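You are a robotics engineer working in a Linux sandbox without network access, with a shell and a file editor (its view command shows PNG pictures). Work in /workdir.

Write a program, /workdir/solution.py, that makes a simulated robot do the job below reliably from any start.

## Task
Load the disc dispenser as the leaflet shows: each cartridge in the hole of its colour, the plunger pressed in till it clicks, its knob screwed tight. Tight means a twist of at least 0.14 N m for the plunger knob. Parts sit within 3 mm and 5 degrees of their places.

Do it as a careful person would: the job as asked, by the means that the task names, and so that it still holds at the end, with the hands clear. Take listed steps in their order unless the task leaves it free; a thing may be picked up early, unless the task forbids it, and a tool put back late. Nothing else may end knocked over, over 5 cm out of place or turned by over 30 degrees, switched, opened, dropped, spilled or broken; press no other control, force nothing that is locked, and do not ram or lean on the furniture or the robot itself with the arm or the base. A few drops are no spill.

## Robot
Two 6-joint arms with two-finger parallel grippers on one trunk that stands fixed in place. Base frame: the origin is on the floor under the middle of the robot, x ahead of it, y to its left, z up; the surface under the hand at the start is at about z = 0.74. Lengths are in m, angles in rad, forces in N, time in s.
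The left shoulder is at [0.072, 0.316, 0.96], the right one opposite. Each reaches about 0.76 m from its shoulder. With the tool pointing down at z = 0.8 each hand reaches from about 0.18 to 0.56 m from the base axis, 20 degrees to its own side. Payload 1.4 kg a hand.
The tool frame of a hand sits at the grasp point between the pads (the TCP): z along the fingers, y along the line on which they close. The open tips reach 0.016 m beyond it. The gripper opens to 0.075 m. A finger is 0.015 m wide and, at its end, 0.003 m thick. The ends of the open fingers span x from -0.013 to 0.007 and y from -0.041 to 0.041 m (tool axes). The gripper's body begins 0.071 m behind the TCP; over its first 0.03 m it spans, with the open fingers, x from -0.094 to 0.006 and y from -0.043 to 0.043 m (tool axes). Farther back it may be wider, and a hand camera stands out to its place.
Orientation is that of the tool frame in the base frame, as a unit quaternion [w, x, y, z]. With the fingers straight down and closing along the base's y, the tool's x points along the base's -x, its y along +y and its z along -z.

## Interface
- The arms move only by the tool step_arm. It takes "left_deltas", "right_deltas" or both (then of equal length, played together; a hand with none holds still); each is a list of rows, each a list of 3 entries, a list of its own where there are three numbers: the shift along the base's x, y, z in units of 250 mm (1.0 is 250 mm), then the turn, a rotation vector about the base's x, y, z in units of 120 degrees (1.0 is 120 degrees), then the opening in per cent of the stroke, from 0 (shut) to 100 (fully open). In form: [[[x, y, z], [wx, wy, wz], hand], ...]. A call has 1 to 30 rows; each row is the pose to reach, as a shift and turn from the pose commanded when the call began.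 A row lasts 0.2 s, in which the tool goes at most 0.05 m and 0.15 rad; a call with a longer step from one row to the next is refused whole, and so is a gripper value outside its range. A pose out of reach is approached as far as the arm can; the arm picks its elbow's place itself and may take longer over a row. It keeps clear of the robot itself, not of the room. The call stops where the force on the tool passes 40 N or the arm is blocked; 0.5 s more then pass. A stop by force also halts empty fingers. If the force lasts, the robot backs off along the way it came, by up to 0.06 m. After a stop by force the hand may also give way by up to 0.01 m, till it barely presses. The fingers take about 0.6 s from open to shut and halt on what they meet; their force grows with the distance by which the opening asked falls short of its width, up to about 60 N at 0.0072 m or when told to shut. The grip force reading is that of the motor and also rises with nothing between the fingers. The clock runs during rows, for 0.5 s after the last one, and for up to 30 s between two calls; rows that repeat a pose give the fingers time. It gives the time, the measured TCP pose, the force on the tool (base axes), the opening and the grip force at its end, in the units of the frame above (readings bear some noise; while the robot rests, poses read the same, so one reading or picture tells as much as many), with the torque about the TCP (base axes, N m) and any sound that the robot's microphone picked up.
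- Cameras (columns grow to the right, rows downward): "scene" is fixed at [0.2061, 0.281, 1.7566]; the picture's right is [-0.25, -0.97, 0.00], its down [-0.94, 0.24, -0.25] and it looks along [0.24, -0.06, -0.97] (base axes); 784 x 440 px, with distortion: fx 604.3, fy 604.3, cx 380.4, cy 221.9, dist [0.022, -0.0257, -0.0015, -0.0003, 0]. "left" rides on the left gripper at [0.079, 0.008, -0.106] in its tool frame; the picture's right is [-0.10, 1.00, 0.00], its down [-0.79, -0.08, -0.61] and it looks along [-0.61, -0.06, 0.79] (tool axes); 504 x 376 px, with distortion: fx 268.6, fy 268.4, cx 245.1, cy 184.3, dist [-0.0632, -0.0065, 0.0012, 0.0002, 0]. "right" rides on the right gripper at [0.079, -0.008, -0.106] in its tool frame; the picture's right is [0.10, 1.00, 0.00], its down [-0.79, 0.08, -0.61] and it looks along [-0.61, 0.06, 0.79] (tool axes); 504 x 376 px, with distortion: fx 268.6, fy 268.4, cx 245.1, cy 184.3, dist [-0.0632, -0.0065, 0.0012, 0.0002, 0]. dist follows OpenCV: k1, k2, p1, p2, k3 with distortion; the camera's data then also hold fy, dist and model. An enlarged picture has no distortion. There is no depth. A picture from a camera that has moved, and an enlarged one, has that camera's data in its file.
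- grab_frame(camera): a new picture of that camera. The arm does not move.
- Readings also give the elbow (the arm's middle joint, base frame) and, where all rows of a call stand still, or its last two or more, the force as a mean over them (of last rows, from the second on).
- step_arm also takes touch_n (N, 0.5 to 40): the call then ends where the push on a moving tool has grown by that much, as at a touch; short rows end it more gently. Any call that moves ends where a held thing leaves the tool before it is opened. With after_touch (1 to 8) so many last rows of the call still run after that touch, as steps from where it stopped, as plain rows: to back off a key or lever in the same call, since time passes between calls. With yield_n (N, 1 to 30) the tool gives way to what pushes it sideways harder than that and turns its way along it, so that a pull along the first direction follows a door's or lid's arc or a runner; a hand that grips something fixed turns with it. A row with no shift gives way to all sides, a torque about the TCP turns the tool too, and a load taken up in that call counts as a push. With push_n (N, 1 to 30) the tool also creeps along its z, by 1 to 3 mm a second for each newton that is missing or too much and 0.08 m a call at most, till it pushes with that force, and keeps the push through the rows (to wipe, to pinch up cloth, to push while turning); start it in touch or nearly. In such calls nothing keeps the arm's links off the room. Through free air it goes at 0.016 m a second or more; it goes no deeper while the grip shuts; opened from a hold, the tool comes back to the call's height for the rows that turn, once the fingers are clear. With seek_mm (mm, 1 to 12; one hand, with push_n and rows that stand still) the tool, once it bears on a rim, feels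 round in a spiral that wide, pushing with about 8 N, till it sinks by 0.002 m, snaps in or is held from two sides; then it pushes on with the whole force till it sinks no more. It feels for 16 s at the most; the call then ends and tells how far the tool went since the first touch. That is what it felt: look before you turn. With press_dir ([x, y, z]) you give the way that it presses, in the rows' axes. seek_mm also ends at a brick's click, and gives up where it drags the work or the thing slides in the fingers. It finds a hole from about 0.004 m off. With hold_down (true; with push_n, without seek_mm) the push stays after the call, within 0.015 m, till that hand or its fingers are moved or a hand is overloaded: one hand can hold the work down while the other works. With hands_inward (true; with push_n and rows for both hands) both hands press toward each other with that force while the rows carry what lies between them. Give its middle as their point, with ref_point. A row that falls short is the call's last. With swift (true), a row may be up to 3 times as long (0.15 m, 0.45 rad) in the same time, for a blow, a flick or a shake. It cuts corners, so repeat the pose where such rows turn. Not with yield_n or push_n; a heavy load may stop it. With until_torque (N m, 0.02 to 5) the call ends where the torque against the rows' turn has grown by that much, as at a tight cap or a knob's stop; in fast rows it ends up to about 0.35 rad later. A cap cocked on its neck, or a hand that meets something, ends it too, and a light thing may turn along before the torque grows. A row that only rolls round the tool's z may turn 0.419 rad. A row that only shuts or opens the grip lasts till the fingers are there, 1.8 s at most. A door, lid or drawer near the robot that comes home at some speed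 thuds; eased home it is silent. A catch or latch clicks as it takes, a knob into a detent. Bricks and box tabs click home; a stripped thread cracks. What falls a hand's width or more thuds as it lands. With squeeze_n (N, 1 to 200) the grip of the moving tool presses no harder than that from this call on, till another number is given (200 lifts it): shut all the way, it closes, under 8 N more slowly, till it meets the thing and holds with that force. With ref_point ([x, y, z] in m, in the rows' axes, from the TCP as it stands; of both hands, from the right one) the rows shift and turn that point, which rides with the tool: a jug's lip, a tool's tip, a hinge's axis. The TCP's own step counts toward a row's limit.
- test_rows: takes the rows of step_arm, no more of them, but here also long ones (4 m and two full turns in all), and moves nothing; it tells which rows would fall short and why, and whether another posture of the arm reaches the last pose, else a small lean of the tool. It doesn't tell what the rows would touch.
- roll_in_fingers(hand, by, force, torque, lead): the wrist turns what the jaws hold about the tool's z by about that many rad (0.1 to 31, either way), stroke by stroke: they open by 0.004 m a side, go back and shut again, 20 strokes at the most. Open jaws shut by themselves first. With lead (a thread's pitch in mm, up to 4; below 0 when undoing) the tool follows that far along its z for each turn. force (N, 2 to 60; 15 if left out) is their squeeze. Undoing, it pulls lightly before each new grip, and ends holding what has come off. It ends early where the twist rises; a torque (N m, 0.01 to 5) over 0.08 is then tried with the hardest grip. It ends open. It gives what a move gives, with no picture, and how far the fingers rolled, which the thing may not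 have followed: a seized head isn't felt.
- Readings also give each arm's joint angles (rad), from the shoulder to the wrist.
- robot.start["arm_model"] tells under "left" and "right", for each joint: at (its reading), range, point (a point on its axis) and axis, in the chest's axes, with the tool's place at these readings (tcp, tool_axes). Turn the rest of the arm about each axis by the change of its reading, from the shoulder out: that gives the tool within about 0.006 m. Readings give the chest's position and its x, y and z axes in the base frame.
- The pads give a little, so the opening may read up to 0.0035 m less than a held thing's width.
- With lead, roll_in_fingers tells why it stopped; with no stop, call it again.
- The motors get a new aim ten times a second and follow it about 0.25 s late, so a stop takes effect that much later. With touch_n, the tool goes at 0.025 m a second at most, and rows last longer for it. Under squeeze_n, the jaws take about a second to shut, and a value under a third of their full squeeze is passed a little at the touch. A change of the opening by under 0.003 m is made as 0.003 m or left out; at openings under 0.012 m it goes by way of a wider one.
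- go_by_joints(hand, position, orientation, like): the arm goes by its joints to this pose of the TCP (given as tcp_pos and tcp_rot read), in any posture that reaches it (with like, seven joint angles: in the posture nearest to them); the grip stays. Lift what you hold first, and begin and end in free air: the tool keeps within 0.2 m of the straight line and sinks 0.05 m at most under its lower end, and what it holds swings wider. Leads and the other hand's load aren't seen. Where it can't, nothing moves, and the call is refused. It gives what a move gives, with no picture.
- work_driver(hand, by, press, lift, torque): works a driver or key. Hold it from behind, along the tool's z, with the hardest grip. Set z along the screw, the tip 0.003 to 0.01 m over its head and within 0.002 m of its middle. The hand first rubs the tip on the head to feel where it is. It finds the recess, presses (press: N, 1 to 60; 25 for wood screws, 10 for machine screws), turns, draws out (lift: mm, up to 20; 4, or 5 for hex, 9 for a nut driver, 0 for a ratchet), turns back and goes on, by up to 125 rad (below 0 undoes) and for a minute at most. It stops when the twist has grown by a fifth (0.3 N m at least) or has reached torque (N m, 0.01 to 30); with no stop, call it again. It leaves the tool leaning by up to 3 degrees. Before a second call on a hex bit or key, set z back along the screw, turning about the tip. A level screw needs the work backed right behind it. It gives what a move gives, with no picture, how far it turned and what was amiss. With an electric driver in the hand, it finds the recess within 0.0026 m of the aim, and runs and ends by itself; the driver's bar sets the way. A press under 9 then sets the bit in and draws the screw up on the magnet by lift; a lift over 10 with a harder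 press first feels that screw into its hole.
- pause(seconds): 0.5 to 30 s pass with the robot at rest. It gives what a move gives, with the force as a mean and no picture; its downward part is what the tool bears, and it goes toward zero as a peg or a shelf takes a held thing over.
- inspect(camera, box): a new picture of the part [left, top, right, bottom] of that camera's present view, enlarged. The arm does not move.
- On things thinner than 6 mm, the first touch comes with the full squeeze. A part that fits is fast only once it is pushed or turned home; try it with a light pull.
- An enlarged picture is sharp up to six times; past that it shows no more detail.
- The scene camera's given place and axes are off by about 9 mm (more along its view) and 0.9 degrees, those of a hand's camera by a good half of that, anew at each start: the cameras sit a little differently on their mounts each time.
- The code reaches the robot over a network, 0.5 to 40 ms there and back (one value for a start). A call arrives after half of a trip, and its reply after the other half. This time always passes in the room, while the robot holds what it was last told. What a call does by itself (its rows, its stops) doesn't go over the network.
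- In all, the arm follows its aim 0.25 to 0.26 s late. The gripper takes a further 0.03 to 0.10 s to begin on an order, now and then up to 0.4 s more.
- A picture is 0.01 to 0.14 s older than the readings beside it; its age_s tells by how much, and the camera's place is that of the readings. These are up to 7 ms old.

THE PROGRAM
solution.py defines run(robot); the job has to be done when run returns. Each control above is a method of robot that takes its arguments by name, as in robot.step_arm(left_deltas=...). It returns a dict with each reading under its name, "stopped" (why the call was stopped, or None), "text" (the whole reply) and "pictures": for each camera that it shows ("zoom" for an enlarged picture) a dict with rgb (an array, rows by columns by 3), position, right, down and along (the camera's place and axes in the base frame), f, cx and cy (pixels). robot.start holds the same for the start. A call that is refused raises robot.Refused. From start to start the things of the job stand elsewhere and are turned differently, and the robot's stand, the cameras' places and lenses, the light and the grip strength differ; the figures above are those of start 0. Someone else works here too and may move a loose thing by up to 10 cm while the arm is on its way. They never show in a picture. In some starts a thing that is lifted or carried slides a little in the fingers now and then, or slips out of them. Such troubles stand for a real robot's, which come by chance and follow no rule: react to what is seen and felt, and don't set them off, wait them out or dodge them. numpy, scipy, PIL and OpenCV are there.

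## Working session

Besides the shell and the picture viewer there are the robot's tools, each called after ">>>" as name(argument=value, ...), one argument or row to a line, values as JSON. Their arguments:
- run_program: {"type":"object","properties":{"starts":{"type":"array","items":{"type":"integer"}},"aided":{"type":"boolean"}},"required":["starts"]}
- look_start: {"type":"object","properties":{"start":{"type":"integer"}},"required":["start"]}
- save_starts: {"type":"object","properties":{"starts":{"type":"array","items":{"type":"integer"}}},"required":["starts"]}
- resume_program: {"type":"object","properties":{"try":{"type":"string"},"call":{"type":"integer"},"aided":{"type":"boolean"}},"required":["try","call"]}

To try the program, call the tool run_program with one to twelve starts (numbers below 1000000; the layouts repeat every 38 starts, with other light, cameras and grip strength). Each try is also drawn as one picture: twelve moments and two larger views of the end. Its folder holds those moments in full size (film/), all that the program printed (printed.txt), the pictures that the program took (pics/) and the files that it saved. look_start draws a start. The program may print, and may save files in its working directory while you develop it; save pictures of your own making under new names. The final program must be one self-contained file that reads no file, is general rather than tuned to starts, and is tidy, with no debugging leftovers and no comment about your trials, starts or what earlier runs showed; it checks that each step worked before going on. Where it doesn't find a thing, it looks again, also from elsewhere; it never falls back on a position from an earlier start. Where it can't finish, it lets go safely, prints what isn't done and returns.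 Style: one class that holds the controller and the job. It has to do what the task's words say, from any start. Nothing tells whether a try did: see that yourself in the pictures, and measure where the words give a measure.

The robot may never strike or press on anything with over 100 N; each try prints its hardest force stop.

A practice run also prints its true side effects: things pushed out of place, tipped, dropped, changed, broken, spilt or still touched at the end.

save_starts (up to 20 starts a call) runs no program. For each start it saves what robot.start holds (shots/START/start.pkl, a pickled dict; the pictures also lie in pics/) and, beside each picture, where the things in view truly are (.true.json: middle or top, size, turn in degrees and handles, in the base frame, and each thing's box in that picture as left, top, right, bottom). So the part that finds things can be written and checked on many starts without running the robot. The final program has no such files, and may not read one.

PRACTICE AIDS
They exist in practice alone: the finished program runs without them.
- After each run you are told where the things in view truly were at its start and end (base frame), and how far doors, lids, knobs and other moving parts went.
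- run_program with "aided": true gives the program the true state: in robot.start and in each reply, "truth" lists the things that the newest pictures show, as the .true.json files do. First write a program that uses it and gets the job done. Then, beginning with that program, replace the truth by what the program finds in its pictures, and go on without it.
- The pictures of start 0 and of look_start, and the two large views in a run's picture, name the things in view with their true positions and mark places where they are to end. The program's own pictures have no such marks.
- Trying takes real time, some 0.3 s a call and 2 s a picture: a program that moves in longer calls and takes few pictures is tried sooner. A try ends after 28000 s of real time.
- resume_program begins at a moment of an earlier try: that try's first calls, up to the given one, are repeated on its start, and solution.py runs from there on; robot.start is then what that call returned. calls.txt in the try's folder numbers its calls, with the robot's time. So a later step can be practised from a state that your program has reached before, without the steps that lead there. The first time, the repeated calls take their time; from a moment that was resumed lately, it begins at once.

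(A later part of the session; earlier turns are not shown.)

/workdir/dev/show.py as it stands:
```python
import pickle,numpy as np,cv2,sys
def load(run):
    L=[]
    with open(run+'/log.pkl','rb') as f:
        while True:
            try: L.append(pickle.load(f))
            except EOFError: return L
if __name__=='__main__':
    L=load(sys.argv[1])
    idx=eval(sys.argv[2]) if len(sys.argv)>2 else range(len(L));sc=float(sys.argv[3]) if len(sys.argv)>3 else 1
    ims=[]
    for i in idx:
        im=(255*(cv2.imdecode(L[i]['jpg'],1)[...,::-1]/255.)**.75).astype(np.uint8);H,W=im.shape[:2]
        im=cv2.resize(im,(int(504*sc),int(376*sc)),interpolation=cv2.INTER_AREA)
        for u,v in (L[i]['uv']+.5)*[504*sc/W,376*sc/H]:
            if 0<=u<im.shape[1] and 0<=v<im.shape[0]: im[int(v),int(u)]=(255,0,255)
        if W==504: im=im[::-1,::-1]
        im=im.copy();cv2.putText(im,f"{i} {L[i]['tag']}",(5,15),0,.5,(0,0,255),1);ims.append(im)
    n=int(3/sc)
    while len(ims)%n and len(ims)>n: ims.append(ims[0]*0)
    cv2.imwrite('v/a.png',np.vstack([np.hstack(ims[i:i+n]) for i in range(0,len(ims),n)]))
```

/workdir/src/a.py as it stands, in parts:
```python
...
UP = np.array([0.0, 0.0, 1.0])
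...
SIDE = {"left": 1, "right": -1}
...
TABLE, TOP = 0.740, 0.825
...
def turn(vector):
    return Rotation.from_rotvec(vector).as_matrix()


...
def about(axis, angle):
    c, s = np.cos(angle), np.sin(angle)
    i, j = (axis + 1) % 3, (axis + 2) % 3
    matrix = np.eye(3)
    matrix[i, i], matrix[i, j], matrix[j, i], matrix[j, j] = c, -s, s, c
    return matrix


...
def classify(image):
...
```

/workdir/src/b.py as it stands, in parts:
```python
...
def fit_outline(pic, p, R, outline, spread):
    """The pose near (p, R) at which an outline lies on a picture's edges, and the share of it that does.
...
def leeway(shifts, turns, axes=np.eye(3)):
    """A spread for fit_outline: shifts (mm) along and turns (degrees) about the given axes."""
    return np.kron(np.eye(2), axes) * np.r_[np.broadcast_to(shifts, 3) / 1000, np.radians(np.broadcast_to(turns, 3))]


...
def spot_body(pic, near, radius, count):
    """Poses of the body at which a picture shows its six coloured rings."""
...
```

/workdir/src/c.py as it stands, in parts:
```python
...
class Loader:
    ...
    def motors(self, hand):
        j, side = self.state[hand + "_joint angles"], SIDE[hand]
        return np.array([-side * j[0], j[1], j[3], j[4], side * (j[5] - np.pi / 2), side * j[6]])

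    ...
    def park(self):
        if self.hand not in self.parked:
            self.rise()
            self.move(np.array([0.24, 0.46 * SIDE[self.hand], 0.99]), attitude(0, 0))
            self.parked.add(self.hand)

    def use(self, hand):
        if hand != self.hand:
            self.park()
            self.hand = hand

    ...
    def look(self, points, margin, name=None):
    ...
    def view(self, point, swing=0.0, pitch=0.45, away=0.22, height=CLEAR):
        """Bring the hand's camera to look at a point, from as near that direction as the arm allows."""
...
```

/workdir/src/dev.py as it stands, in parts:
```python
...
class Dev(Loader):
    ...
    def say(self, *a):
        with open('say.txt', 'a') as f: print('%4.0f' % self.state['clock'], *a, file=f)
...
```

View /workdir/start0/pics/000_scene.png

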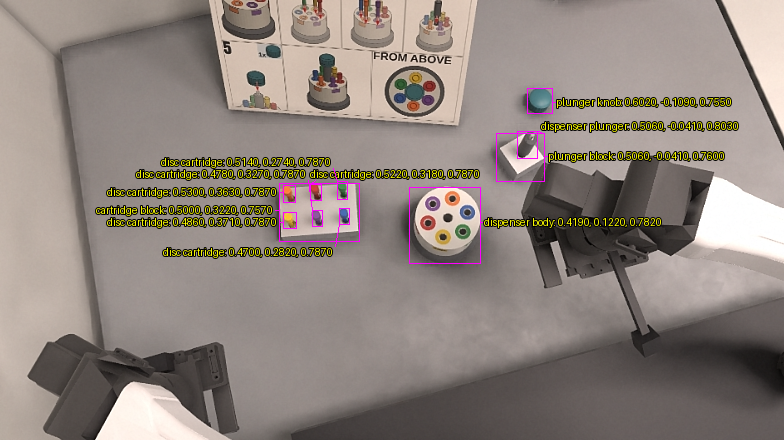

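View /workdir/runs/016_start0/film.png

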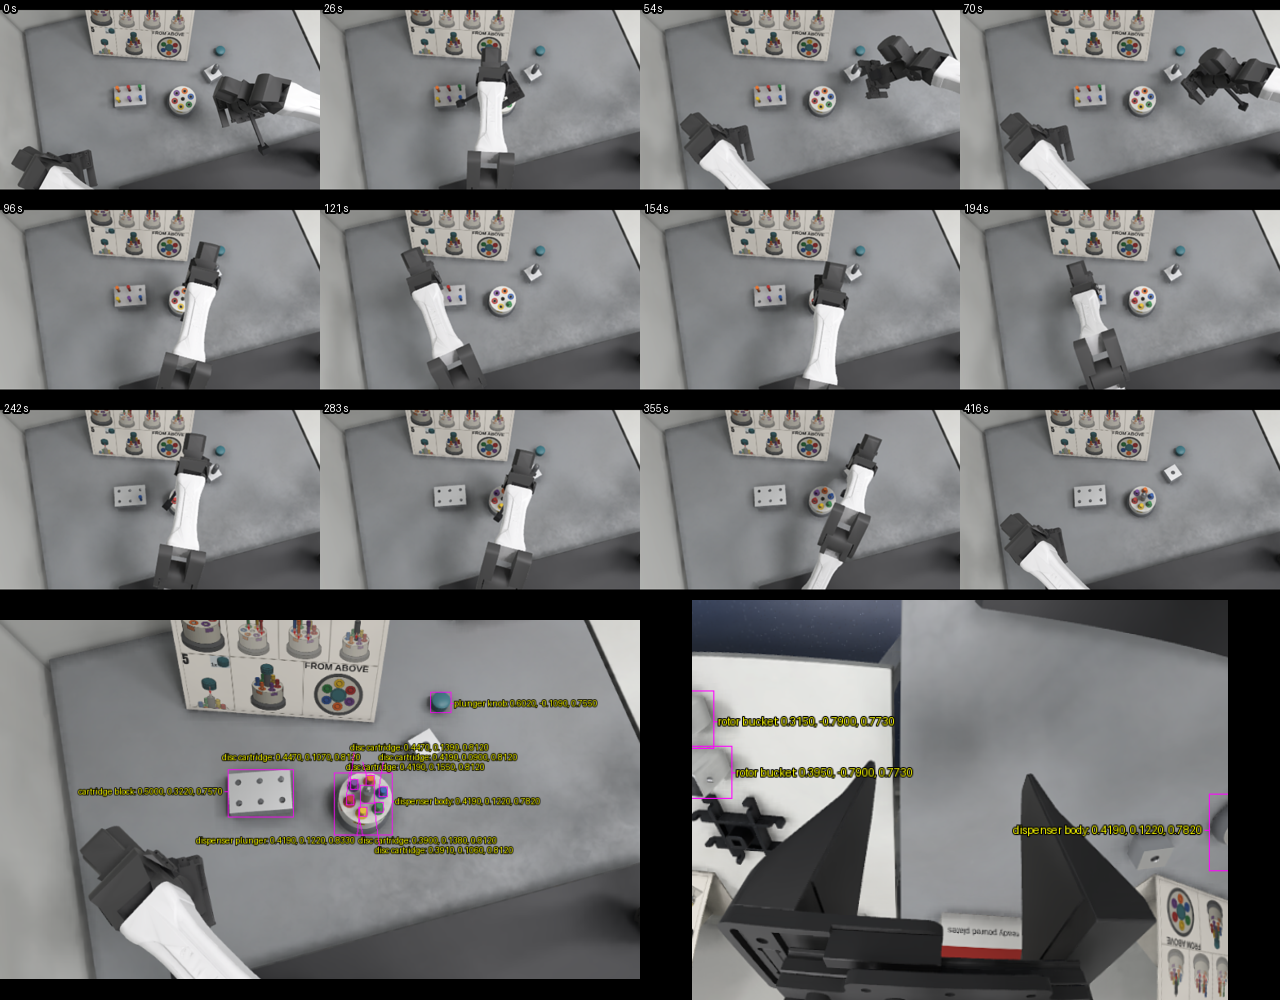

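```bash
cd /workdir && cat dev/t4.py dev/t3.py dev/sheet.py; python3 dev/show.py runs/016_start4 "range(6,13)" 1; grep -n "^## " runs/016_start4/texts.txt | head -40; cat shots/0/pics/*scene*.true.json 2>/dev/null | head -c 2500; ls shots/0 shots/0/pics
```

```text
import sys; sys.path.insert(0,'dev')
from show import load
exec(open('src/a.py').read());exec(open('src/b.py').read());exec(open('src/c.py').read())
np.set_printoptions(precision=4, suppress=True, linewidth=170)
def picof(e):
    im=cv2.imdecode(e['jpg'],1).astype(np.float32); return dict(e,image=im,label=classify(im))
for run,idx in (('runs/016_start4',(6,7,8,9,11,12)),('runs/016_start1',range(1,11))):
  L=load(run)
  for i in idx:
    e=L[i]; pic=picof(e); best=(0,0,0)
    for dz in (-.03,0,.03,.06):
        pp=dict(pic,p=pic['p']-dz*UP)
        for p,R in spot_body(pp,np.r_[e['pose'][0][:2],TOP],.06,1):
            p=p+dz*UP
            for k in range(3): p,R,q=fit_outline(pic,p,R,body_outline,leeway([6,6,10],[5,5,3]))
            if q>best[2]: best=p,R,q
    p,R,q=best
    print(i,e['hand'],inverse(e['hand'],*e['tool']).round(2),'old',e['pose'][0],np.degrees(e['pose'][1][:2,2]).round(1),'new',p,np.degrees(R[:2,2]).round(1),round(np.degrees(np.arctan2(R[1,0],R[0,0])),1),round(q,2))
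import pickle,json,time
exec(open('solution.py').read())
class Fake:
    def __init__(s,st): s.start=st; s.Refused=Exception
for n in range(38):
    st=pickle.load(open(f'shots/{n}/start.pkl','rb')); T={}
    tj=json.load(open(f'shots/{n}/pics/000_scene.true.json'))
    for cam in ('scene','left','right'):
        tj=json.load(open(f'shots/{n}/pics/000_{cam}.true.json'))
        for t in (tj if isinstance(tj,list) else tj['things']):
            L=T.setdefault(t['name'],[])
            if t['centre'] not in [u['centre'] for u in L]: L.append(t)
    x=Loader(Fake(st))
    try:
        b=T['dispenser body'][0]
        x.poses['body']=np.r_[b['centre'][:2],TOP],about(2,np.radians(b['yaw']+30))
        assert len(T['disc cartridge'])==6
        for i,c in enumerate(RINGS): x.poses[c]=np.r_[T['disc cartridge'][i]['centre'][:2],.829],np.eye(3); x.stands[c]=[*x.poses[c][0][:2],.028,.775]
        x.poses['plunger']=np.r_[T['dispenser plunger'][0]['centre'][:2],.861],np.eye(3); x.stands['plunger']=[*x.poses['plunger'][0][:2],.028,.775]
        x.poses['knob']=np.r_[T['plunger knob'][0]['centre'][:2],.771],np.eye(3)
    except (KeyError,AssertionError) as e: print(n,'incomplete',e); continue
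    out=[]
    for name in ORDER:
        cost,hand,pitch,R=x.plan(name); x.hand=hand; x.placed.append(name); out.append('%s%2.0f:%-4.0f'%(hand[0],np.degrees(pitch),cost))
    rooms=[]
    for h in SIDE:
        x.hand=h; c=x.target('knob')[0]; best=(0,0)
        for pt in np.radians(np.arange(10,56,5)):
            p,R=grasp_pose('knob',c,np.eye(3),attitude(bearing(h,c),pt))
            if x.strain(h,p,R)<6: best=max(best,(round(min(x.room_to_swivel(p,R,c,1)+x.room_to_swivel(p,R,c,-1),2.6),1),-round(np.degrees(pt))))
        rooms.append(best)
    print(n,*out,rooms,x.poses['knob'][0][:2],x.poses['body'][0][:2])
import pickle,json,numpy as np,cv2
for k in range(0,38,6):
    ims=[]
    for s in range(k,min(k+6,38)):
        d=pickle.load(open(f'shots/{s}/start.pkl','rb'))
        im=d['pictures']['scene']['rgb'][:,:,::-1].copy()
        cv2.putText(im,str(s),(10,30),0,1,(0,0,255),2)
        ims.append(im)
    while len(ims)<6: ims.append(ims[0]*0)
    cv2.imwrite(f'v/sheet{k}.png',np.vstack([np.hstack(ims[i:i+2]) for i in (0,2,4)]))
for s in range(38):
    d=pickle.load(open(f'shots/{s}/start.pkl','rb'))
    t=json.load(open(f'shots/{s}/pics/000_scene.true.json'))['things']
    o={}
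    for x in t: o.setdefault(x['name'],[]).append(x)
    f=lambda n:(' '.join('%.3f'%c for c in o[n][0]['centre'][:2])+' y%4d'%o[n][0]['yaw']) if n in o else '-'
    print(s,'B',f('dispenser body'),o['dispenser body'][0]['foot_top_z'],'| CB',f('cartridge block'),len(o.get('disc cartridge',[])),'| P',f('dispenser plunger'),'| K',f('plunger knob'),'| cam',d['pictures']['scene']['position'],round(d['pictures']['scene']['f']),[n for n in o if n not in('dispenser body','cartridge block','disc cartridge','dispenser plunger','plunger knob','plunger block')])
1:## 1 step_arm {'left_deltas': 6}
22:## 2 step_arm {'right_deltas': 7}
43:## 4 step_arm {'right_deltas': 19}
64:## 6 step_arm {'right_deltas': 14}
85:## 9 step_arm {'right_deltas': 10}
106:## 12 step_arm {'right_deltas': 11}
127:## 15 step_arm {'right_deltas': 11}
148:## 18 step_arm {'right_deltas': 11}
169:## 21 step_arm {'right_deltas': 22}
190:## 22 step_arm {'left_deltas': 23}
211:## 25 step_arm {'left_deltas': 11}
232:## 28 step_arm {'left_deltas': 10}
253:## 31 step_arm {'left_deltas': 11}
274:## 35 step_arm {'left_deltas': 10}
295:## 38 step_arm {'left_deltas': 14}
316:## 41 step_arm {'left_deltas': 14}
337:## 64 step_arm {'left_deltas': 11}
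358:## 78 step_arm {'left_deltas': 20}
379:## 79 step_arm {'right_deltas': 20}
400:## 85 step_arm {'right_deltas': 11}
421:## 90 step_arm {'right_deltas': 11}
442:## 95 step_arm {'right_deltas': 16}
463:## 96 step_arm {'left_deltas': 14}
485:## 99 step_arm {'left_deltas': 17}
506:## 101 step_arm {'left_deltas': 9}
527:## 103 step_arm {'left_deltas': 7}
548:## 105 step_arm {'left_deltas': 6}
569:## 107 step_arm {'left_deltas': 6}
590:## 109 step_arm {'left_deltas': 3, 'squeeze_n': 35}
613:## 111 step_arm {'left_deltas': 9}
634:## 113 step_arm {'left_deltas': 9}
655:## 115 step_arm {'left_deltas': 12}
676:## 118 step_arm {'left_deltas': 9}
697:## 121 step_arm {'left_deltas': 5}
718:## 124 step_arm {'left_deltas': 5}
739:## 127 step_arm {'left_deltas': 5}
760:## 130 step_arm {'left_deltas': 5}
781:## 133 step_arm {'left_deltas': 5}
802:## 136 step_arm {'left_deltas': 5}
823:## 139 step_arm {'left_deltas': 6}
{"time_s": 0.0, "things": [{"name": "dispenser body", "centre": [0.419, 0.122, 0.782], "size": [0.12, 0.12, 0.085], "yaw": 61.0, "tilt": 0, "foot_top_z": [0.74, 0.825], "box": [409, 187, 480, 263]}, {"name": "disc cartridge", "centre": [0.522, 0.318, 0.787], "size": [0.014, 0.014, 0.084], "yaw": -100.0, "tilt": 0, "foot_top_z": [0.745, 0.829], "box": [310, 184, 321, 200]}, {"name": "disc cartridge", "centre": [0.486, 0.371, 0.787], "size": [0.014, 0.014, 0.084], "yaw": -100.0, "tilt": 0, "foot_top_z": [0.745, 0.829], "box": [283, 212, 296, 228]}, {"name": "disc cartridge", "centre": [0.514, 0.274, 0.787], "size": [0.014, 0.014, 0.084], "yaw": -100.0, "tilt": 0, "foot_top_z": [0.745, 0.829], "box": [337, 181, 347, 199]}, {"name": "disc cartridge", "centre": [0.47, 0.282, 0.787], "size": [0.014, 0.014, 0.084], "yaw": -100.0, "tilt": 0, "foot_top_z": [0.745, 0.829], "box":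 [339, 208, 349, 224]}, {"name": "disc cartridge", "centre": [0.53, 0.363, 0.787], "size": [0.014, 0.014, 0.084], "yaw": -100.0, "tilt": 0, "foot_top_z": [0.745, 0.829], "box": [283, 185, 295, 202]}, {"name": "disc cartridge", "centre": [0.478, 0.327, 0.787], "size": [0.014, 0.014, 0.084], "yaw": -100.0, "tilt": 0, "foot_top_z": [0.745, 0.829], "box": [312, 210, 322, 226]}, {"name": "dispenser plunger", "centre": [0.506, -0.041, 0.803], "size": [0.022, 0.022, 0.116], "yaw": -74.0, "tilt": 0, "foot_top_z": [0.745, 0.861], "box": [517, 131, 537, 158]}, {"name": "plunger knob", "centre": [0.602, -0.109, 0.755], "size": [0.04, 0.04, 0.031], "yaw": -24.0, "tilt": 0, "foot_top_z": [0.74, 0.771], "box": [527, 88, 552, 113]}, {"name": "plunger block", "centre": [0.506, -0.041, 0.76], "size": [0.055, 0.055, 0.04], "yaw": -74.0, "tilt": 0, "foot_top_z": [0.74, 0.78], "box": [496, 133, 544, 181]}, {"name": "cartridge block", "centre": [0.5, 0.322, 0.757], "size": [0.13, 0.085, 0.035], "yaw": -100.0, "tilt": 0, "foot_top_z": [0.74, 0.775], "box": [279, 183, 359, 241]}]}shots/0:
pics
start.pkl

shots/0/pics:
000_left.json
000_left.png
000_left.true.json
000_right.json
000_right.png
000_right.true.json
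000_scene.json
000_scene.png
000_scene.true.json
```

View /workdir/v/a.png

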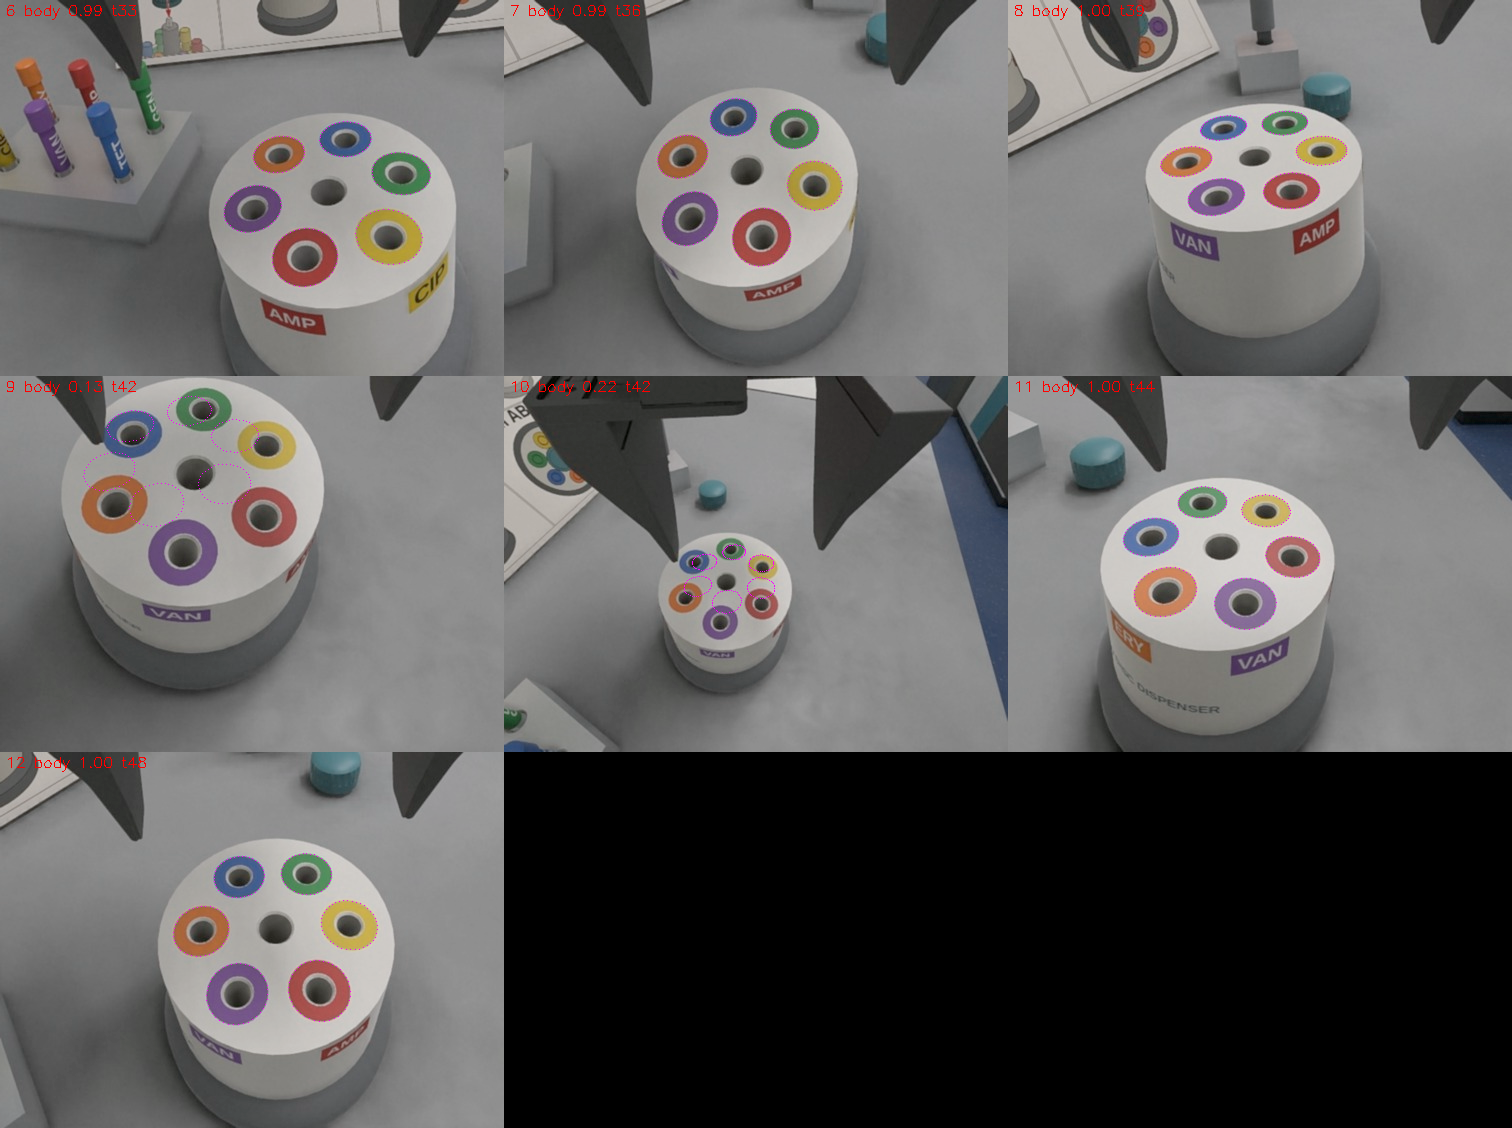

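```bash
cd /workdir && sed -n 190,316p runs/016_start4/texts.txt | grep -v "^right_\|^chest" | cut -c1-200; python3 dev/t4.py
```

```text
## 22 step_arm {'left_deltas': 23}
clock: 33.2
left_tcp_pos: [0.3954, -0.037, 0.9426]
left_tcp_rot: [0.246, -0.103, 0.964, 0.025]
left_wrist_force: [-4.5, 7.8, -2.7]
left_moment: [-0.06, -0.01, -0.07]
left_width: 0.075
left_finger_force: 0.0
left_joint angles: [0.864, 0.67, 0.0, 1.084, 1.133, 2.004, 1.019]
left_elbow: [0.1801, 0.1601, 1.1671]
left joints allow a turn about the tool's z of: [3.142, -1.047]
## 25 step_arm {'left_deltas': 11}
clock: 36.0
left_tcp_pos: [0.4132, -0.0475, 0.9347]
left_tcp_rot: [0.139, 0.19, 0.972, -0.022]
left_wrist_force: [-4.1, 4.1, -2.4]
left_moment: [0.0, 0.02, 0.0]
left_width: 0.075
left_finger_force: 0.2
left_joint angles: [0.784, 0.904, 0.0, 0.689, 1.292, 1.688, 0.382]
left_elbow: [0.221, 0.1388, 1.123]
left joints allow a turn about the tool's z of: [2.443, -1.571]
## 28 step_arm {'left_deltas': 10}
clock: 38.7
left_tcp_pos: [0.3438, 0.0339, 0.9491]
left_tcp_rot: [0.323, 0.337, 0.875, -0.125]
left_wrist_force: [2.9, -3.1, 1.8]
left_moment: [0.06, 0.12, 0.0]
left_width: 0.075
left_finger_force: 0.1
left_joint angles: [0.757, 0.009, 0.0, 2.058, 0.368, 1.585, 0.017]
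left_elbow: [0.076, 0.285, 1.224]
left joints allow a turn about the tool's z of: [2.094, -2.094]
## 31 step_arm {'left_deltas': 11}
clock: 41.6
left_tcp_pos: [0.4331, -0.0339, 0.9429]
left_tcp_rot: [0.132, 0.533, 0.833, -0.065]
left_wrist_force: [-8.9, 7.5, -4.4]
left_moment: [-0.33, -0.35, 0.02]
left_width: 0.075
left_finger_force: 0.1
left_joint angles: [0.735, 0.906, 0.0, 0.653, 1.299, 1.487, -0.389]
left_elbow: [0.2292, 0.147, 1.1229]
left joints allow a turn about the tool's z of: [1.571, -2.443]
## 35 step_arm {'left_deltas': 10}
clock: 44.3
left_tcp_pos: [0.4276, 0.0169, 0.9333]
left_tcp_rot: [0.161, 0.703, 0.668, -0.181]
left_wrist_force: [1.8, -1.8, -1.1]
left_moment: [0.04, 0.01, 0.04]
left_width: 0.075
left_finger_force: 0.1
left_joint angles: [0.579, 0.627, 0.0, 1.19, 1.077, 1.145, -0.99]
left_elbow: [0.2061, 0.2039, 1.174]
left joints allow a turn about the tool's z of: [1.047, -3.142]
## 38 step_arm {'left_deltas': 14}
clock: 47.8
left_tcp_pos: [0.4278, -0.0265, 0.9424]
left_tcp_rot: [0.143, 0.343, 0.927, -0.053]
left_wrist_force: [3.4, -2.2, 1.9]
left_moment: [-0.02, 0.06, -0.05]
left_width: 0.075
left_finger_force: 0.0
left_joint angles: [0.726, 0.822, 0.0, 0.81, 1.204, 1.578, 0.017]
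left_elbow: [0.219, 0.158, 1.1399]
left joints allow a turn about the tool's z of: [2.094, -2.094]
## 41 step_arm {'left_deltas': 14}
6 left [-0.86  0.67  1.08  1.13  0.43  1.02] old [ 0.4428 -0.0524  0.8397] [-3.6  5.8] new [ 0.4427 -0.0524  0.8398] [-3.6  5.8] 165.9 0.99
7 left [-0.78  0.9   0.69  1.29  0.12  0.38] old [ 0.4481 -0.0507  0.8395] [-4.2  5.2] new [ 0.4481 -0.0507  0.8396] [-4.2  5.2] 165.8 0.99
8 left [-0.76  0.01  2.06  0.37  0.01  0.02] old [ 0.436  -0.037   0.8473] [-3.5  4.1] new [ 0.4357 -0.0368  0.8475] [-3.4  4.1] 165.6 1.0
9 left [-0.74  0.91  0.65  1.3  -0.08 -0.39] old [ 0.4954 -0.0983  0.8396] [-2.4  0.1] new [ 0.4652 -0.0624  0.8706] [-8.9  8.7] 166.1 0.98
11 left [-0.58  0.63  1.19  1.08 -0.43 -0.99] old [ 0.4527 -0.0374  0.8435] [-5.6  4.4] new [ 0.4527 -0.0373  0.8436] [-5.7  4.4] 165.8 1.0
12 left [-0.73  0.82  0.81  1.2   0.01  0.02] old [ 0.4487 -0.049   0.8404] [-4.7  4.8] new [ 0.4486 -0.049   0.8404] [-4.7  4.8] 165.6 0.99
1 right [0.29 1.   0.48 1.36 0.42 0.97] old [ 0.5637 -0.062   0.8143] [3.4 2.3] new [ 0.5637 -0.062   0.8144] [3.4 2.4] 135.6 0.99
2 right [0.42 0.95 0.62 1.23 0.12 0.31] old [ 0.5715 -0.0631  0.8195] [2.6 2.1] new [ 0.5715 -0.0631  0.8195] [2.6 2.1] 135.7 1.0
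3 right [ 0.45  0.16  1.93  0.38 -0.01 -0.01] old [ 0.5713 -0.0656  0.8107] [2.5 2.3] new [ 0.5716 -0.0655  0.8105] [2.5 2.3] 135.4 1.0
4 right [ 0.48  0.92  0.65  1.18 -0.13 -0.32] old [ 0.5695 -0.0686  0.8178] [2.8 2.3] new [ 0.5695 -0.0686  0.8178] [2.8 2.3] 135.7 1.0
5 right [ 0.59  1.    0.51  1.34 -0.43 -0.95] old [ 0.5714 -0.0711  0.8218] [2.4 2.3] new [ 0.5713 -0.0711  0.8218] [2.4 2.3] 135.8 1.0
6 left [-0.79  1.06  0.43  1.19  0.43  0.72] old [ 0.5681 -0.0627  0.8296] [-0.3  0.4] new [ 0.568  -0.0627  0.8297] [-0.3  0.4] 135.1 1.0
7 left [-0.68  1.08  0.39  1.17  0.14  0.25] old [ 0.5634 -0.0603  0.8249] [ 0.7 -0.2] new [ 0.5634 -0.0603  0.8249] [ 0.7 -0.2] 135.1 1.0
8 left [-0.64  0.37  1.65  0.43  0.01  0.01] old [ 0.5677 -0.0598  0.8266] [0.3 0.1] new [ 0.5677 -0.0598  0.8266] [0.3 0.1] 135.2 1.0
9 left [-0.59  0.96  0.6   1.06 -0.12 -0.22] old [ 0.5662 -0.0592  0.8277] [ 0.5 -0.2] new [ 0.5661 -0.0592  0.8278] [ 0.5 -0.2] 135.2 1.0
10 left [-0.45  0.93  0.68  1.11 -0.43 -0.75] old [ 0.5655 -0.0574  0.8254] [ 0.6 -0.7] new [ 0.5655 -0.0574  0.8254] [ 0.6 -0.7] 134.9 1.0
```

```bash
cd /workdir && ls runs/016_start4/pics | sed -n 1,80p | tr '\n' ' '; echo; sed -n 20,42p runs/016_start4/calls.txt | cut -c1-220; python3 - <<'E'
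import json,glob,numpy as np,sys
sys.path.insert(0,'dev')
from show import load
L=load('runs/016_start4')
for i in range(6,13): print(i,L[i]['call'],L[i]['p'].round(4),L[i]['R'][:,2].round(3))
for f in sorted(glob.glob('runs/016_start4/pics/*.json'))[:60]:
    j=json.load(open(f)); print(f[-22:],{k:j[k] for k in j if k in('position','along','age_s')})
E
```

```text
000_left.json 000_left.png 000_right.json 000_right.png 000_scene.json 000_scene.png 003_zoom.json 003_zoom.png 006_zoom.json 006_zoom.png 008_zoom.json 008_zoom.png 009_zoom.json 009_zoom.png 012_zoom.json 012_zoom.png 013_zoom.json 013_zoom.png 015_zoom.json 015_zoom.png 016_zoom.json 016_zoom.png 019_zoom.json 019_zoom.png 020_zoom.json 020_zoom.png 022_zoom.json 022_zoom.png 023_zoom.json 023_zoom.png 028_zoom.json 028_zoom.png 029_zoom.json 029_zoom.png 031_zoom.json 031_zoom.png 032_zoom.json 032_zoom.png 035_zoom.json 035_zoom.png 036_zoom.json 036_zoom.png 038_zoom.json 038_zoom.png 039_zoom.json 039_zoom.png 040_zoom.json 040_zoom.png 043_zoom.json 043_zoom.png 044_zoom.json 044_zoom.png 046_zoom.json 046_zoom.png 047_zoom.json 047_zoom.png 050_zoom.json 050_zoom.png 051_zoom.json 051_zoom.png 052_zoom.json 052_zoom.png 053_zoom.json 053_zoom.png 054_zoom.json 054_zoom.png 055_zoom.json 055_zoom.png 056_zoom.json 056_zoom.png 057_zoom.json 057_zoom.png 058_zoom.json 058_zoom.png 059_zoom.json 059_zoom.png 060_zoom.json 060_zoom.png 061_zoom.json 061_zoom.png 
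20 23.0 s inspect
21 28.1 s step_arm
22 33.2 s step_arm
23 33.2 s inspect
24 33.3 s inspect
25 36.0 s step_arm
26 36.0 s inspect
27 36.2 s inspect
28 38.7 s step_arm
29 38.7 s inspect
30 38.8 s inspect
31 41.6 s step_arm
32 41.6 s inspect
33 41.7 s inspect
34 41.8 s inspect
35 44.3 s step_arm
36 44.4 s inspect
37 44.5 s inspect
38 47.8 s step_arm
39 47.8 s inspect
40 47.9 s inspect
41 51.4 s step_arm
42 51.4 s inspect
6 23 [ 0.2748 -0.0548  0.9985] [ 0.905  0.133 -0.403]
7 26 [ 3.1710e-01 -1.0000e-03  1.0151e+00] [ 0.726 -0.352 -0.591]
8 29 [0.2525 0.1273 0.9784] [ 0.685 -0.699 -0.206]
9 32 [0.3922 0.0659 1.0225] [ 0.309 -0.752 -0.582]
10 33 [0.3922 0.0659 1.0225] [ 0.309 -0.752 -0.582]
11 36 [0.4435 0.1374 0.99  ] [-0.116 -0.904 -0.411]
12 39 [0.3509 0.0501 1.0204] [ 0.584 -0.577 -0.571]
rt4/pics/000_left.json {'position': [0.1677, 0.4852, 1.0915], 'along': [0.5944, -0.0559, -0.8022], 'age_s': 0.012}
t4/pics/000_right.json {'position': [0.1973, -0.4491, 1.094], 'along': [0.6019, 0.0449, -0.7974], 'age_s': 0.021}
t4/pics/000_scene.json {'position': [0.0852, 0.0756, 2.167], 'along': [0.2561, -0.1433, -0.956], 'age_s': 0.013}
rt4/pics/003_zoom.json {'position': [0.0852, 0.0756, 2.167], 'along': [0.2561, -0.1433, -0.956], 'age_s': 0.017}
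rt4/pics/006_zoom.json {'position': [0.2864, -0.1376, 1.0175], 'along': [0.6935, 0.561, -0.4521], 'age_s': 0.026}
rt4/pics/008_zoom.json {'position': [0.4541, -0.1812, 0.997], 'along': [-0.0131, 0.9136, -0.4065], 'age_s': 0.032}
rt4/pics/009_zoom.json {'position': [0.4541, -0.1812, 0.997], 'along': [-0.0132, 0.9136, -0.4064], 'age_s': 0.033}
rt4/pics/012_zoom.json {'position': [0.3973, -0.1086, 1.0308], 'along': [0.3079, 0.6879, -0.6572], 'age_s': 0.023}
rt4/pics/013_zoom.json {'position': [0.3972, -0.1086, 1.0308], 'along': [0.3079, 0.688, -0.6572], 'age_s': 0.043}
rt4/pics/015_zoom.json {'position': [0.2409, -0.1672, 0.9738], 'along': [0.7438, 0.6311, -0.2201], 'age_s': 0.024}
rt4/pics/016_zoom.json {'position': [0.2409, -0.1672, 0.9738], 'along': [0.7438, 0.6311, -0.2201], 'age_s': 0.034}
rt4/pics/019_zoom.json {'position': [0.3415, -0.0366, 1.0259], 'along': [0.7356, 0.2302, -0.6371], 'age_s': 0.025}
rt4/pics/020_zoom.json {'position': [0.3415, -0.0366, 1.0259], 'along': [0.7356, 0.2302, -0.6371], 'age_s': 0.025}
rt4/pics/022_zoom.json {'position': [0.2942, 0.0331, 0.9925], 'along': [0.8901, -0.1957, -0.4115], 'age_s': 0.016}
rt4/pics/023_zoom.json {'position': [0.2942, 0.0331, 0.9924], 'along': [0.8901, -0.1958, -0.4115], 'age_s': 0.037}
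rt4/pics/028_zoom.json {'position': [0.2755, -0.0546, 0.9985], 'along': [0.9053, 0.1307, -0.4044], 'age_s': 0.026}
rt4/pics/029_zoom.json {'position': [0.2755, -0.0546, 0.9986], 'along': [0.9052, 0.1308, -0.4044], 'age_s': 0.013}
rt4/pics/031_zoom.json {'position': [0.3174, -0.0012, 1.0151], 'along': [0.7247, -0.3544, -0.5909], 'age_s': 0.017}
rt4/pics/032_zoom.json {'position': [0.3174, -0.0012, 1.0151], 'along': [0.7248, -0.3544, -0.5908], 'age_s': 0.038}
rt4/pics/035_zoom.json {'position': [0.2531, 0.1266, 0.9787], 'along': [0.683, -0.7012, -0.2047], 'age_s': 0.018}
rt4/pics/036_zoom.json {'position': [0.2533, 0.1261, 0.979], 'along': [0.6833, -0.7013, -0.2033], 'age_s': 0.038}
rt4/pics/038_zoom.json {'position': [0.3925, 0.0654, 1.0221], 'along': [0.3058, -0.7543, -0.581], 'age_s': 0.029}
rt4/pics/039_zoom.json {'position': [0.3926, 0.0652, 1.0225], 'along': [0.3067, -0.7551, -0.5795], 'age_s': 0.039}
rt4/pics/040_zoom.json {'position': [0.3925, 0.0653, 1.0227], 'along': [0.3067, -0.7552, -0.5793], 'age_s': 0.036}
rt4/pics/043_zoom.json {'position': [0.443, 0.1366, 0.9901], 'along': [-0.1186, -0.9047, -0.4093], 'age_s': 0.017}
rt4/pics/044_zoom.json {'position': [0.443, 0.1366, 0.9901], 'along': [-0.1187, -0.9047, -0.4093], 'age_s': 0.027}
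rt4/pics/046_zoom.json {'position': [0.3509, 0.0496, 1.0202], 'along': [0.5815, -0.5794, -0.5711], 'age_s': 0.033}
rt4/pics/047_zoom.json {'position': [0.3509, 0.0496, 1.0202], 'along': [0.5815, -0.5794, -0.5711], 'age_s': 0.03}
rt4/pics/050_zoom.json {'position': [0.2402, 0.2611, 0.9945], 'along': [0.9101, -0.2518, -0.329], 'age_s': 0.016}
rt4/pics/051_zoom.json {'position': [0.2402, 0.2611, 0.9945], 'along': [0.9101, -0.2518, -0.329], 'age_s': 0.019}
rt4/pics/052_zoom.json {'position': [0.2402, 0.2611, 0.9945], 'along': [0.9101, -0.2518, -0.329], 'age_s': 0.02}
rt4/pics/053_zoom.json {'position': [0.2402, 0.2611, 0.9945], 'along': [0.9101, -0.2518, -0.329], 'age_s': 0.014}
rt4/pics/054_zoom.json {'position': [0.2402, 0.2611, 0.9945], 'along': [0.9101, -0.2518, -0.3289], 'age_s': 0.034}
rt4/pics/055_zoom.json {'position': [0.2402, 0.2611, 0.9945], 'along': [0.9101, -0.2518, -0.3289], 'age_s': 0.024}
rt4/pics/056_zoom.json {'position': [0.2402, 0.2611, 0.9945], 'along': [0.9101, -0.2518, -0.3289], 'age_s': 0.025}
rt4/pics/057_zoom.json {'position': [0.2402, 0.2611, 0.9945], 'along': [0.9102, -0.2518, -0.3289], 'age_s': 0.015}
rt4/pics/058_zoom.json {'position': [0.2402, 0.2611, 0.9945], 'along': [0.9102, -0.2518, -0.3289], 'age_s': 0.016}
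rt4/pics/059_zoom.json {'position': [0.2402, 0.2611, 0.9945], 'along': [0.9102, -0.2517, -0.3289], 'age_s': 0.023}
rt4/pics/060_zoom.json {'position': [0.2402, 0.2611, 0.9945], 'along': [0.9102, -0.2517, -0.3289], 'age_s': 0.023}
rt4/pics/061_zoom.json {'position': [0.2402, 0.2611, 0.9945], 'along': [0.9102, -0.2517, -0.3289], 'age_s': 0.037}
rt4/pics/062_zoom.json {'position': [0.2402, 0.2611, 0.9945], 'along': [0.9102, -0.2517, -0.3289], 'age_s': 0.034}
rt4/pics/063_zoom.json {'position': [0.2402, 0.2611, 0.9945], 'along': [0.9102, -0.2517, -0.3288], 'age_s': 0.025}
rt4/pics/064_zoom.json {'position': [0.2402, 0.2611, 0.9945], 'along': [0.9102, -0.2517, -0.3288], 'age_s': 0.028}
rt4/pics/065_zoom.json {'position': [0.2402, 0.2611, 0.9945], 'along': [0.9102, -0.2517, -0.3288], 'age_s': 0.032}
rt4/pics/066_zoom.json {'position': [0.2402, 0.2611, 0.9946], 'along': [0.9102, -0.2517, -0.3288], 'age_s': 0.043}
rt4/pics/067_zoom.json {'position': [0.2402, 0.2611, 0.9946], 'along': [0.9102, -0.2517, -0.3288], 'age_s': 0.023}
rt4/pics/068_zoom.json {'position': [0.2402, 0.2611, 0.9946], 'along': [0.9102, -0.2516, -0.3288], 'age_s': 0.027}
rt4/pics/069_zoom.json {'position': [0.2402, 0.2611, 0.9946], 'along': [0.9102, -0.2516, -0.3288], 'age_s': 0.014}
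rt4/pics/070_zoom.json {'position': [0.2402, 0.2611, 0.9946], 'along': [0.9102, -0.2516, -0.3288], 'age_s': 0.025}
rt4/pics/071_zoom.json {'position': [0.2402, 0.2611, 0.9946], 'along': [0.9102, -0.2516, -0.3288], 'age_s': 0.025}
rt4/pics/074_zoom.json {'position': [0.2981, 0.1336, 1.0022], 'along': [0.7315, -0.5928, -0.337], 'age_s': 0.013}
rt4/pics/075_zoom.json {'position': [0.2981, 0.1336, 1.0022], 'along': [0.7315, -0.5927, -0.3372], 'age_s': 0.027}
rt4/pics/076_zoom.json {'position': [0.298, 0.1336, 1.0022], 'along': [0.7314, -0.5927, -0.3373], 'age_s': 0.03}
rt4/pics/077_zoom.json {'position': [0.298, 0.1336, 1.0022], 'along': [0.7314, -0.5927, -0.3373], 'age_s': 0.021}
rt4/pics/078_zoom.json {'position': [0.298, 0.1336, 1.0022], 'along': [0.7314, -0.5927, -0.3374], 'age_s': 0.044}
rt4/pics/079_zoom.json {'position': [0.2981, 0.1336, 1.0022], 'along': [0.7314, -0.5927, -0.3373], 'age_s': 0.021}
rt4/pics/080_zoom.json {'position': [0.2981, 0.1336, 1.0023], 'along': [0.7314, -0.5927, -0.3373], 'age_s': 0.022}
rt4/pics/081_zoom.json {'position': [0.2981, 0.1336, 1.0023], 'along': [0.7314, -0.5927, -0.3373], 'age_s': 0.026}
rt4/pics/082_zoom.json {'position': [0.2981, 0.1336, 1.0023], 'along': [0.7314, -0.5928, -0.3372], 'age_s': 0.029}
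rt4/pics/083_zoom.json {'position': [0.2981, 0.1336, 1.0023], 'along': [0.7314, -0.5928, -0.3372], 'age_s': 0.013}
```

```bash
cd /workdir && ls runs/016_start4/film; cat > dev/t5.py <<'E'
import sys; sys.path.insert(0,'dev')
from show import load
exec(open('src/a.py').read());exec(open('src/b.py').read());exec(open('src/c.py').read())
np.set_printoptions(precision=4, suppress=True, linewidth=170)
def picof(e):
    im=cv2.imdecode(e['jpg'],1).astype(np.float32); return dict(e,image=im,label=classify(im))
L=load('runs/016_start4')
p=np.array([0.4652,-0.0624,0.8706]);R=turn(np.radians([-8.7,-8.9,0]))@about(2,np.radians(166))
for i in (9,10):
    pic=picof(L[i])
    for k in range(3): p,R,q=fit_outline(pic,p,R,body_outline,leeway([3,3,5],[2,2,2]))
    print(p,np.degrees(R[:2,2]),q,pic['f'],pic['centre'])
E
python3 dev/t5.py; python3 - <<'E'
import cv2,numpy as np,glob
f=sorted(glob.glob('/workdir/runs/016_start4/film/*.png'))
cv2.imwrite('/workdir/v/b.png',np.vstack([np.hstack([cv2.imread(x) for x in f[i:i+2]]) for i in (0,2)]))
E
```

```text
00_0s.png
01_14s.png
02_33s.png
03_44s.png
04_58s.png
05_69s.png
06_88s.png
07_101s.png
08_112s.png
09_127s.png
10_149s.png
11_161s.png
[ 0.4652 -0.0624  0.8706] [-8.8727  8.6762] 0.9843326277829495 516.2 [269.2 377.6]
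[ 0.4635 -0.0612  0.8669] [-8.35    8.2373] 0.9935989263265199 263.2 [263.2 225.3]
```

View /workdir/v/b.png

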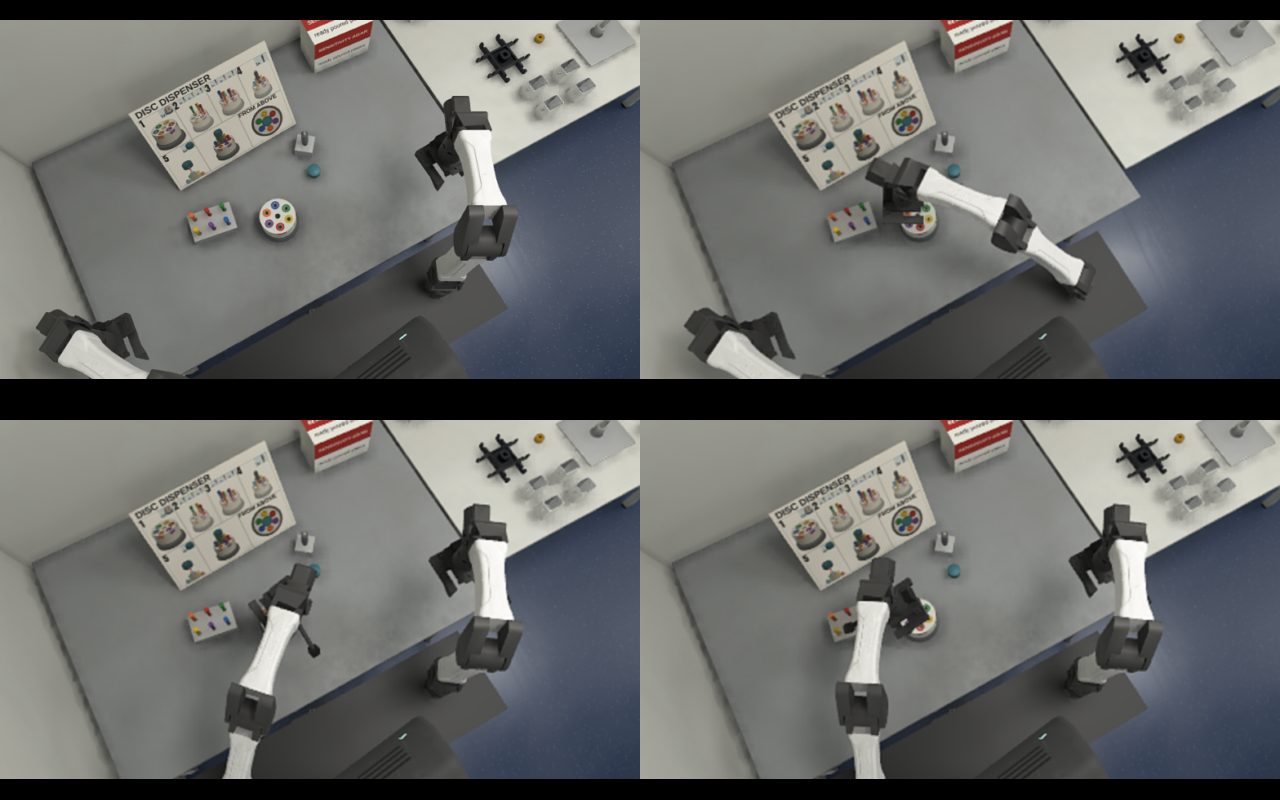

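```bash
cd /workdir && cat > dev/e10.py <<'E'
def run(robot):
    x = Dev(robot)
    for hand in SIDE: x.use(hand)
    x.park(); x.use('left')
    near = np.array([0.445, -0.045, TOP])
    def sight(tag):
        pic = x.look(near, 0.1); best = (0, 0, 0)
        for dz in (0.015, 0.04, -0.01):
            for p, R in spot_body(dict(pic, p=pic['p'] - dz * UP), near, .06, 1):
                p = p + dz * UP
                for k in range(2): p, R, q = fit_outline(pic, p, R, body_outline, leeway([6, 6, 10], [5, 5, 3]))
                if q > best[2]: best = p, R, q
            if best[2] > .9: break
        p, R, q = best
        x.say(tag, x.state['clock'], x.motors('left').round(3), (x.aim['left'] - x.motors('left')).round(3), p, np.degrees(R[:2, 2]).round(1), round(q, 2), x.state['left_wrist_force'])
    for swing, pitch in [(0.45, 0.15), (0, 0.7), (-0.45, 0.15), (0, 0.7), (0.45, 0.15), (0, 0.3), (0, 0.7), (0, 0.15)]:
        x.view(near, swing, pitch)
        sight('view')
        for k in range(3):
            x.state.update(robot.pause(seconds=0.5)); sight('    ')
E
cat src/a.py src/b.py src/c.py src/dev.py dev/e10.py > solution.py
```

```text
(no output)
```

>>> run_program(
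  starts=[4],
)

```text
start 4: the program ran to its end; ended at 59 s after 67 calls; force stops 3, the hardest at 40 N; side effects: none; picture: runs/017_start4/film.png
truly, at the start (base frame, m): dispenser body middle [0.448, -0.018, 0.782], turned 135.0 degrees; disc cartridge middle [0.561, 0.154, 0.787], turned -99.0 degrees; disc cartridge middle [0.524, 0.205, 0.787], turned -99.0 degrees; disc cartridge middle [0.555, 0.11, 0.787], turned -99.0 degrees; disc cartridge middle [0.51, 0.116, 0.787], turned -99.0 degrees; disc cartridge middle [0.568, 0.199, 0.787], turned -99.0 degrees; disc cartridge middle [0.517, 0.161, 0.787], turned -99.0 degrees; dispenser plunger middle [0.626, -0.203, 0.803], turned -128.0 degrees; plunger knob middle [0.54, -0.188, 0.755], turned 69.0 degrees
truly, at the end (base frame, m): dispenser body middle [0.448, -0.018, 0.782], turned 135.0 degrees; disc cartridge middle [0.561, 0.154, 0.787], turned -99.0 degrees; disc cartridge middle [0.524, 0.205, 0.787], turned -99.0 degrees; disc cartridge middle [0.555, 0.11, 0.787], turned -99.0 degrees; disc cartridge middle [0.51, 0.116, 0.787], turned -99.0 degrees; disc cartridge middle [0.568, 0.199, 0.787], turned -99.0 degrees; disc cartridge middle [0.517, 0.161, 0.787], turned -99.0 degrees; dispenser plunger middle [0.626, -0.203, 0.803], turned -128.0 degrees; plunger knob middle [0.54, -0.188, 0.755], turned 69.0 degrees; cartridge block middle [0.539, 0.157, 0.757], turned -99.0 degrees; plunger block middle [0.626, -0.203, 0.76], turned -128.0 degrees; leaflet middle [0.795, -0.001, 0.873], turned -86.0 degrees
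```

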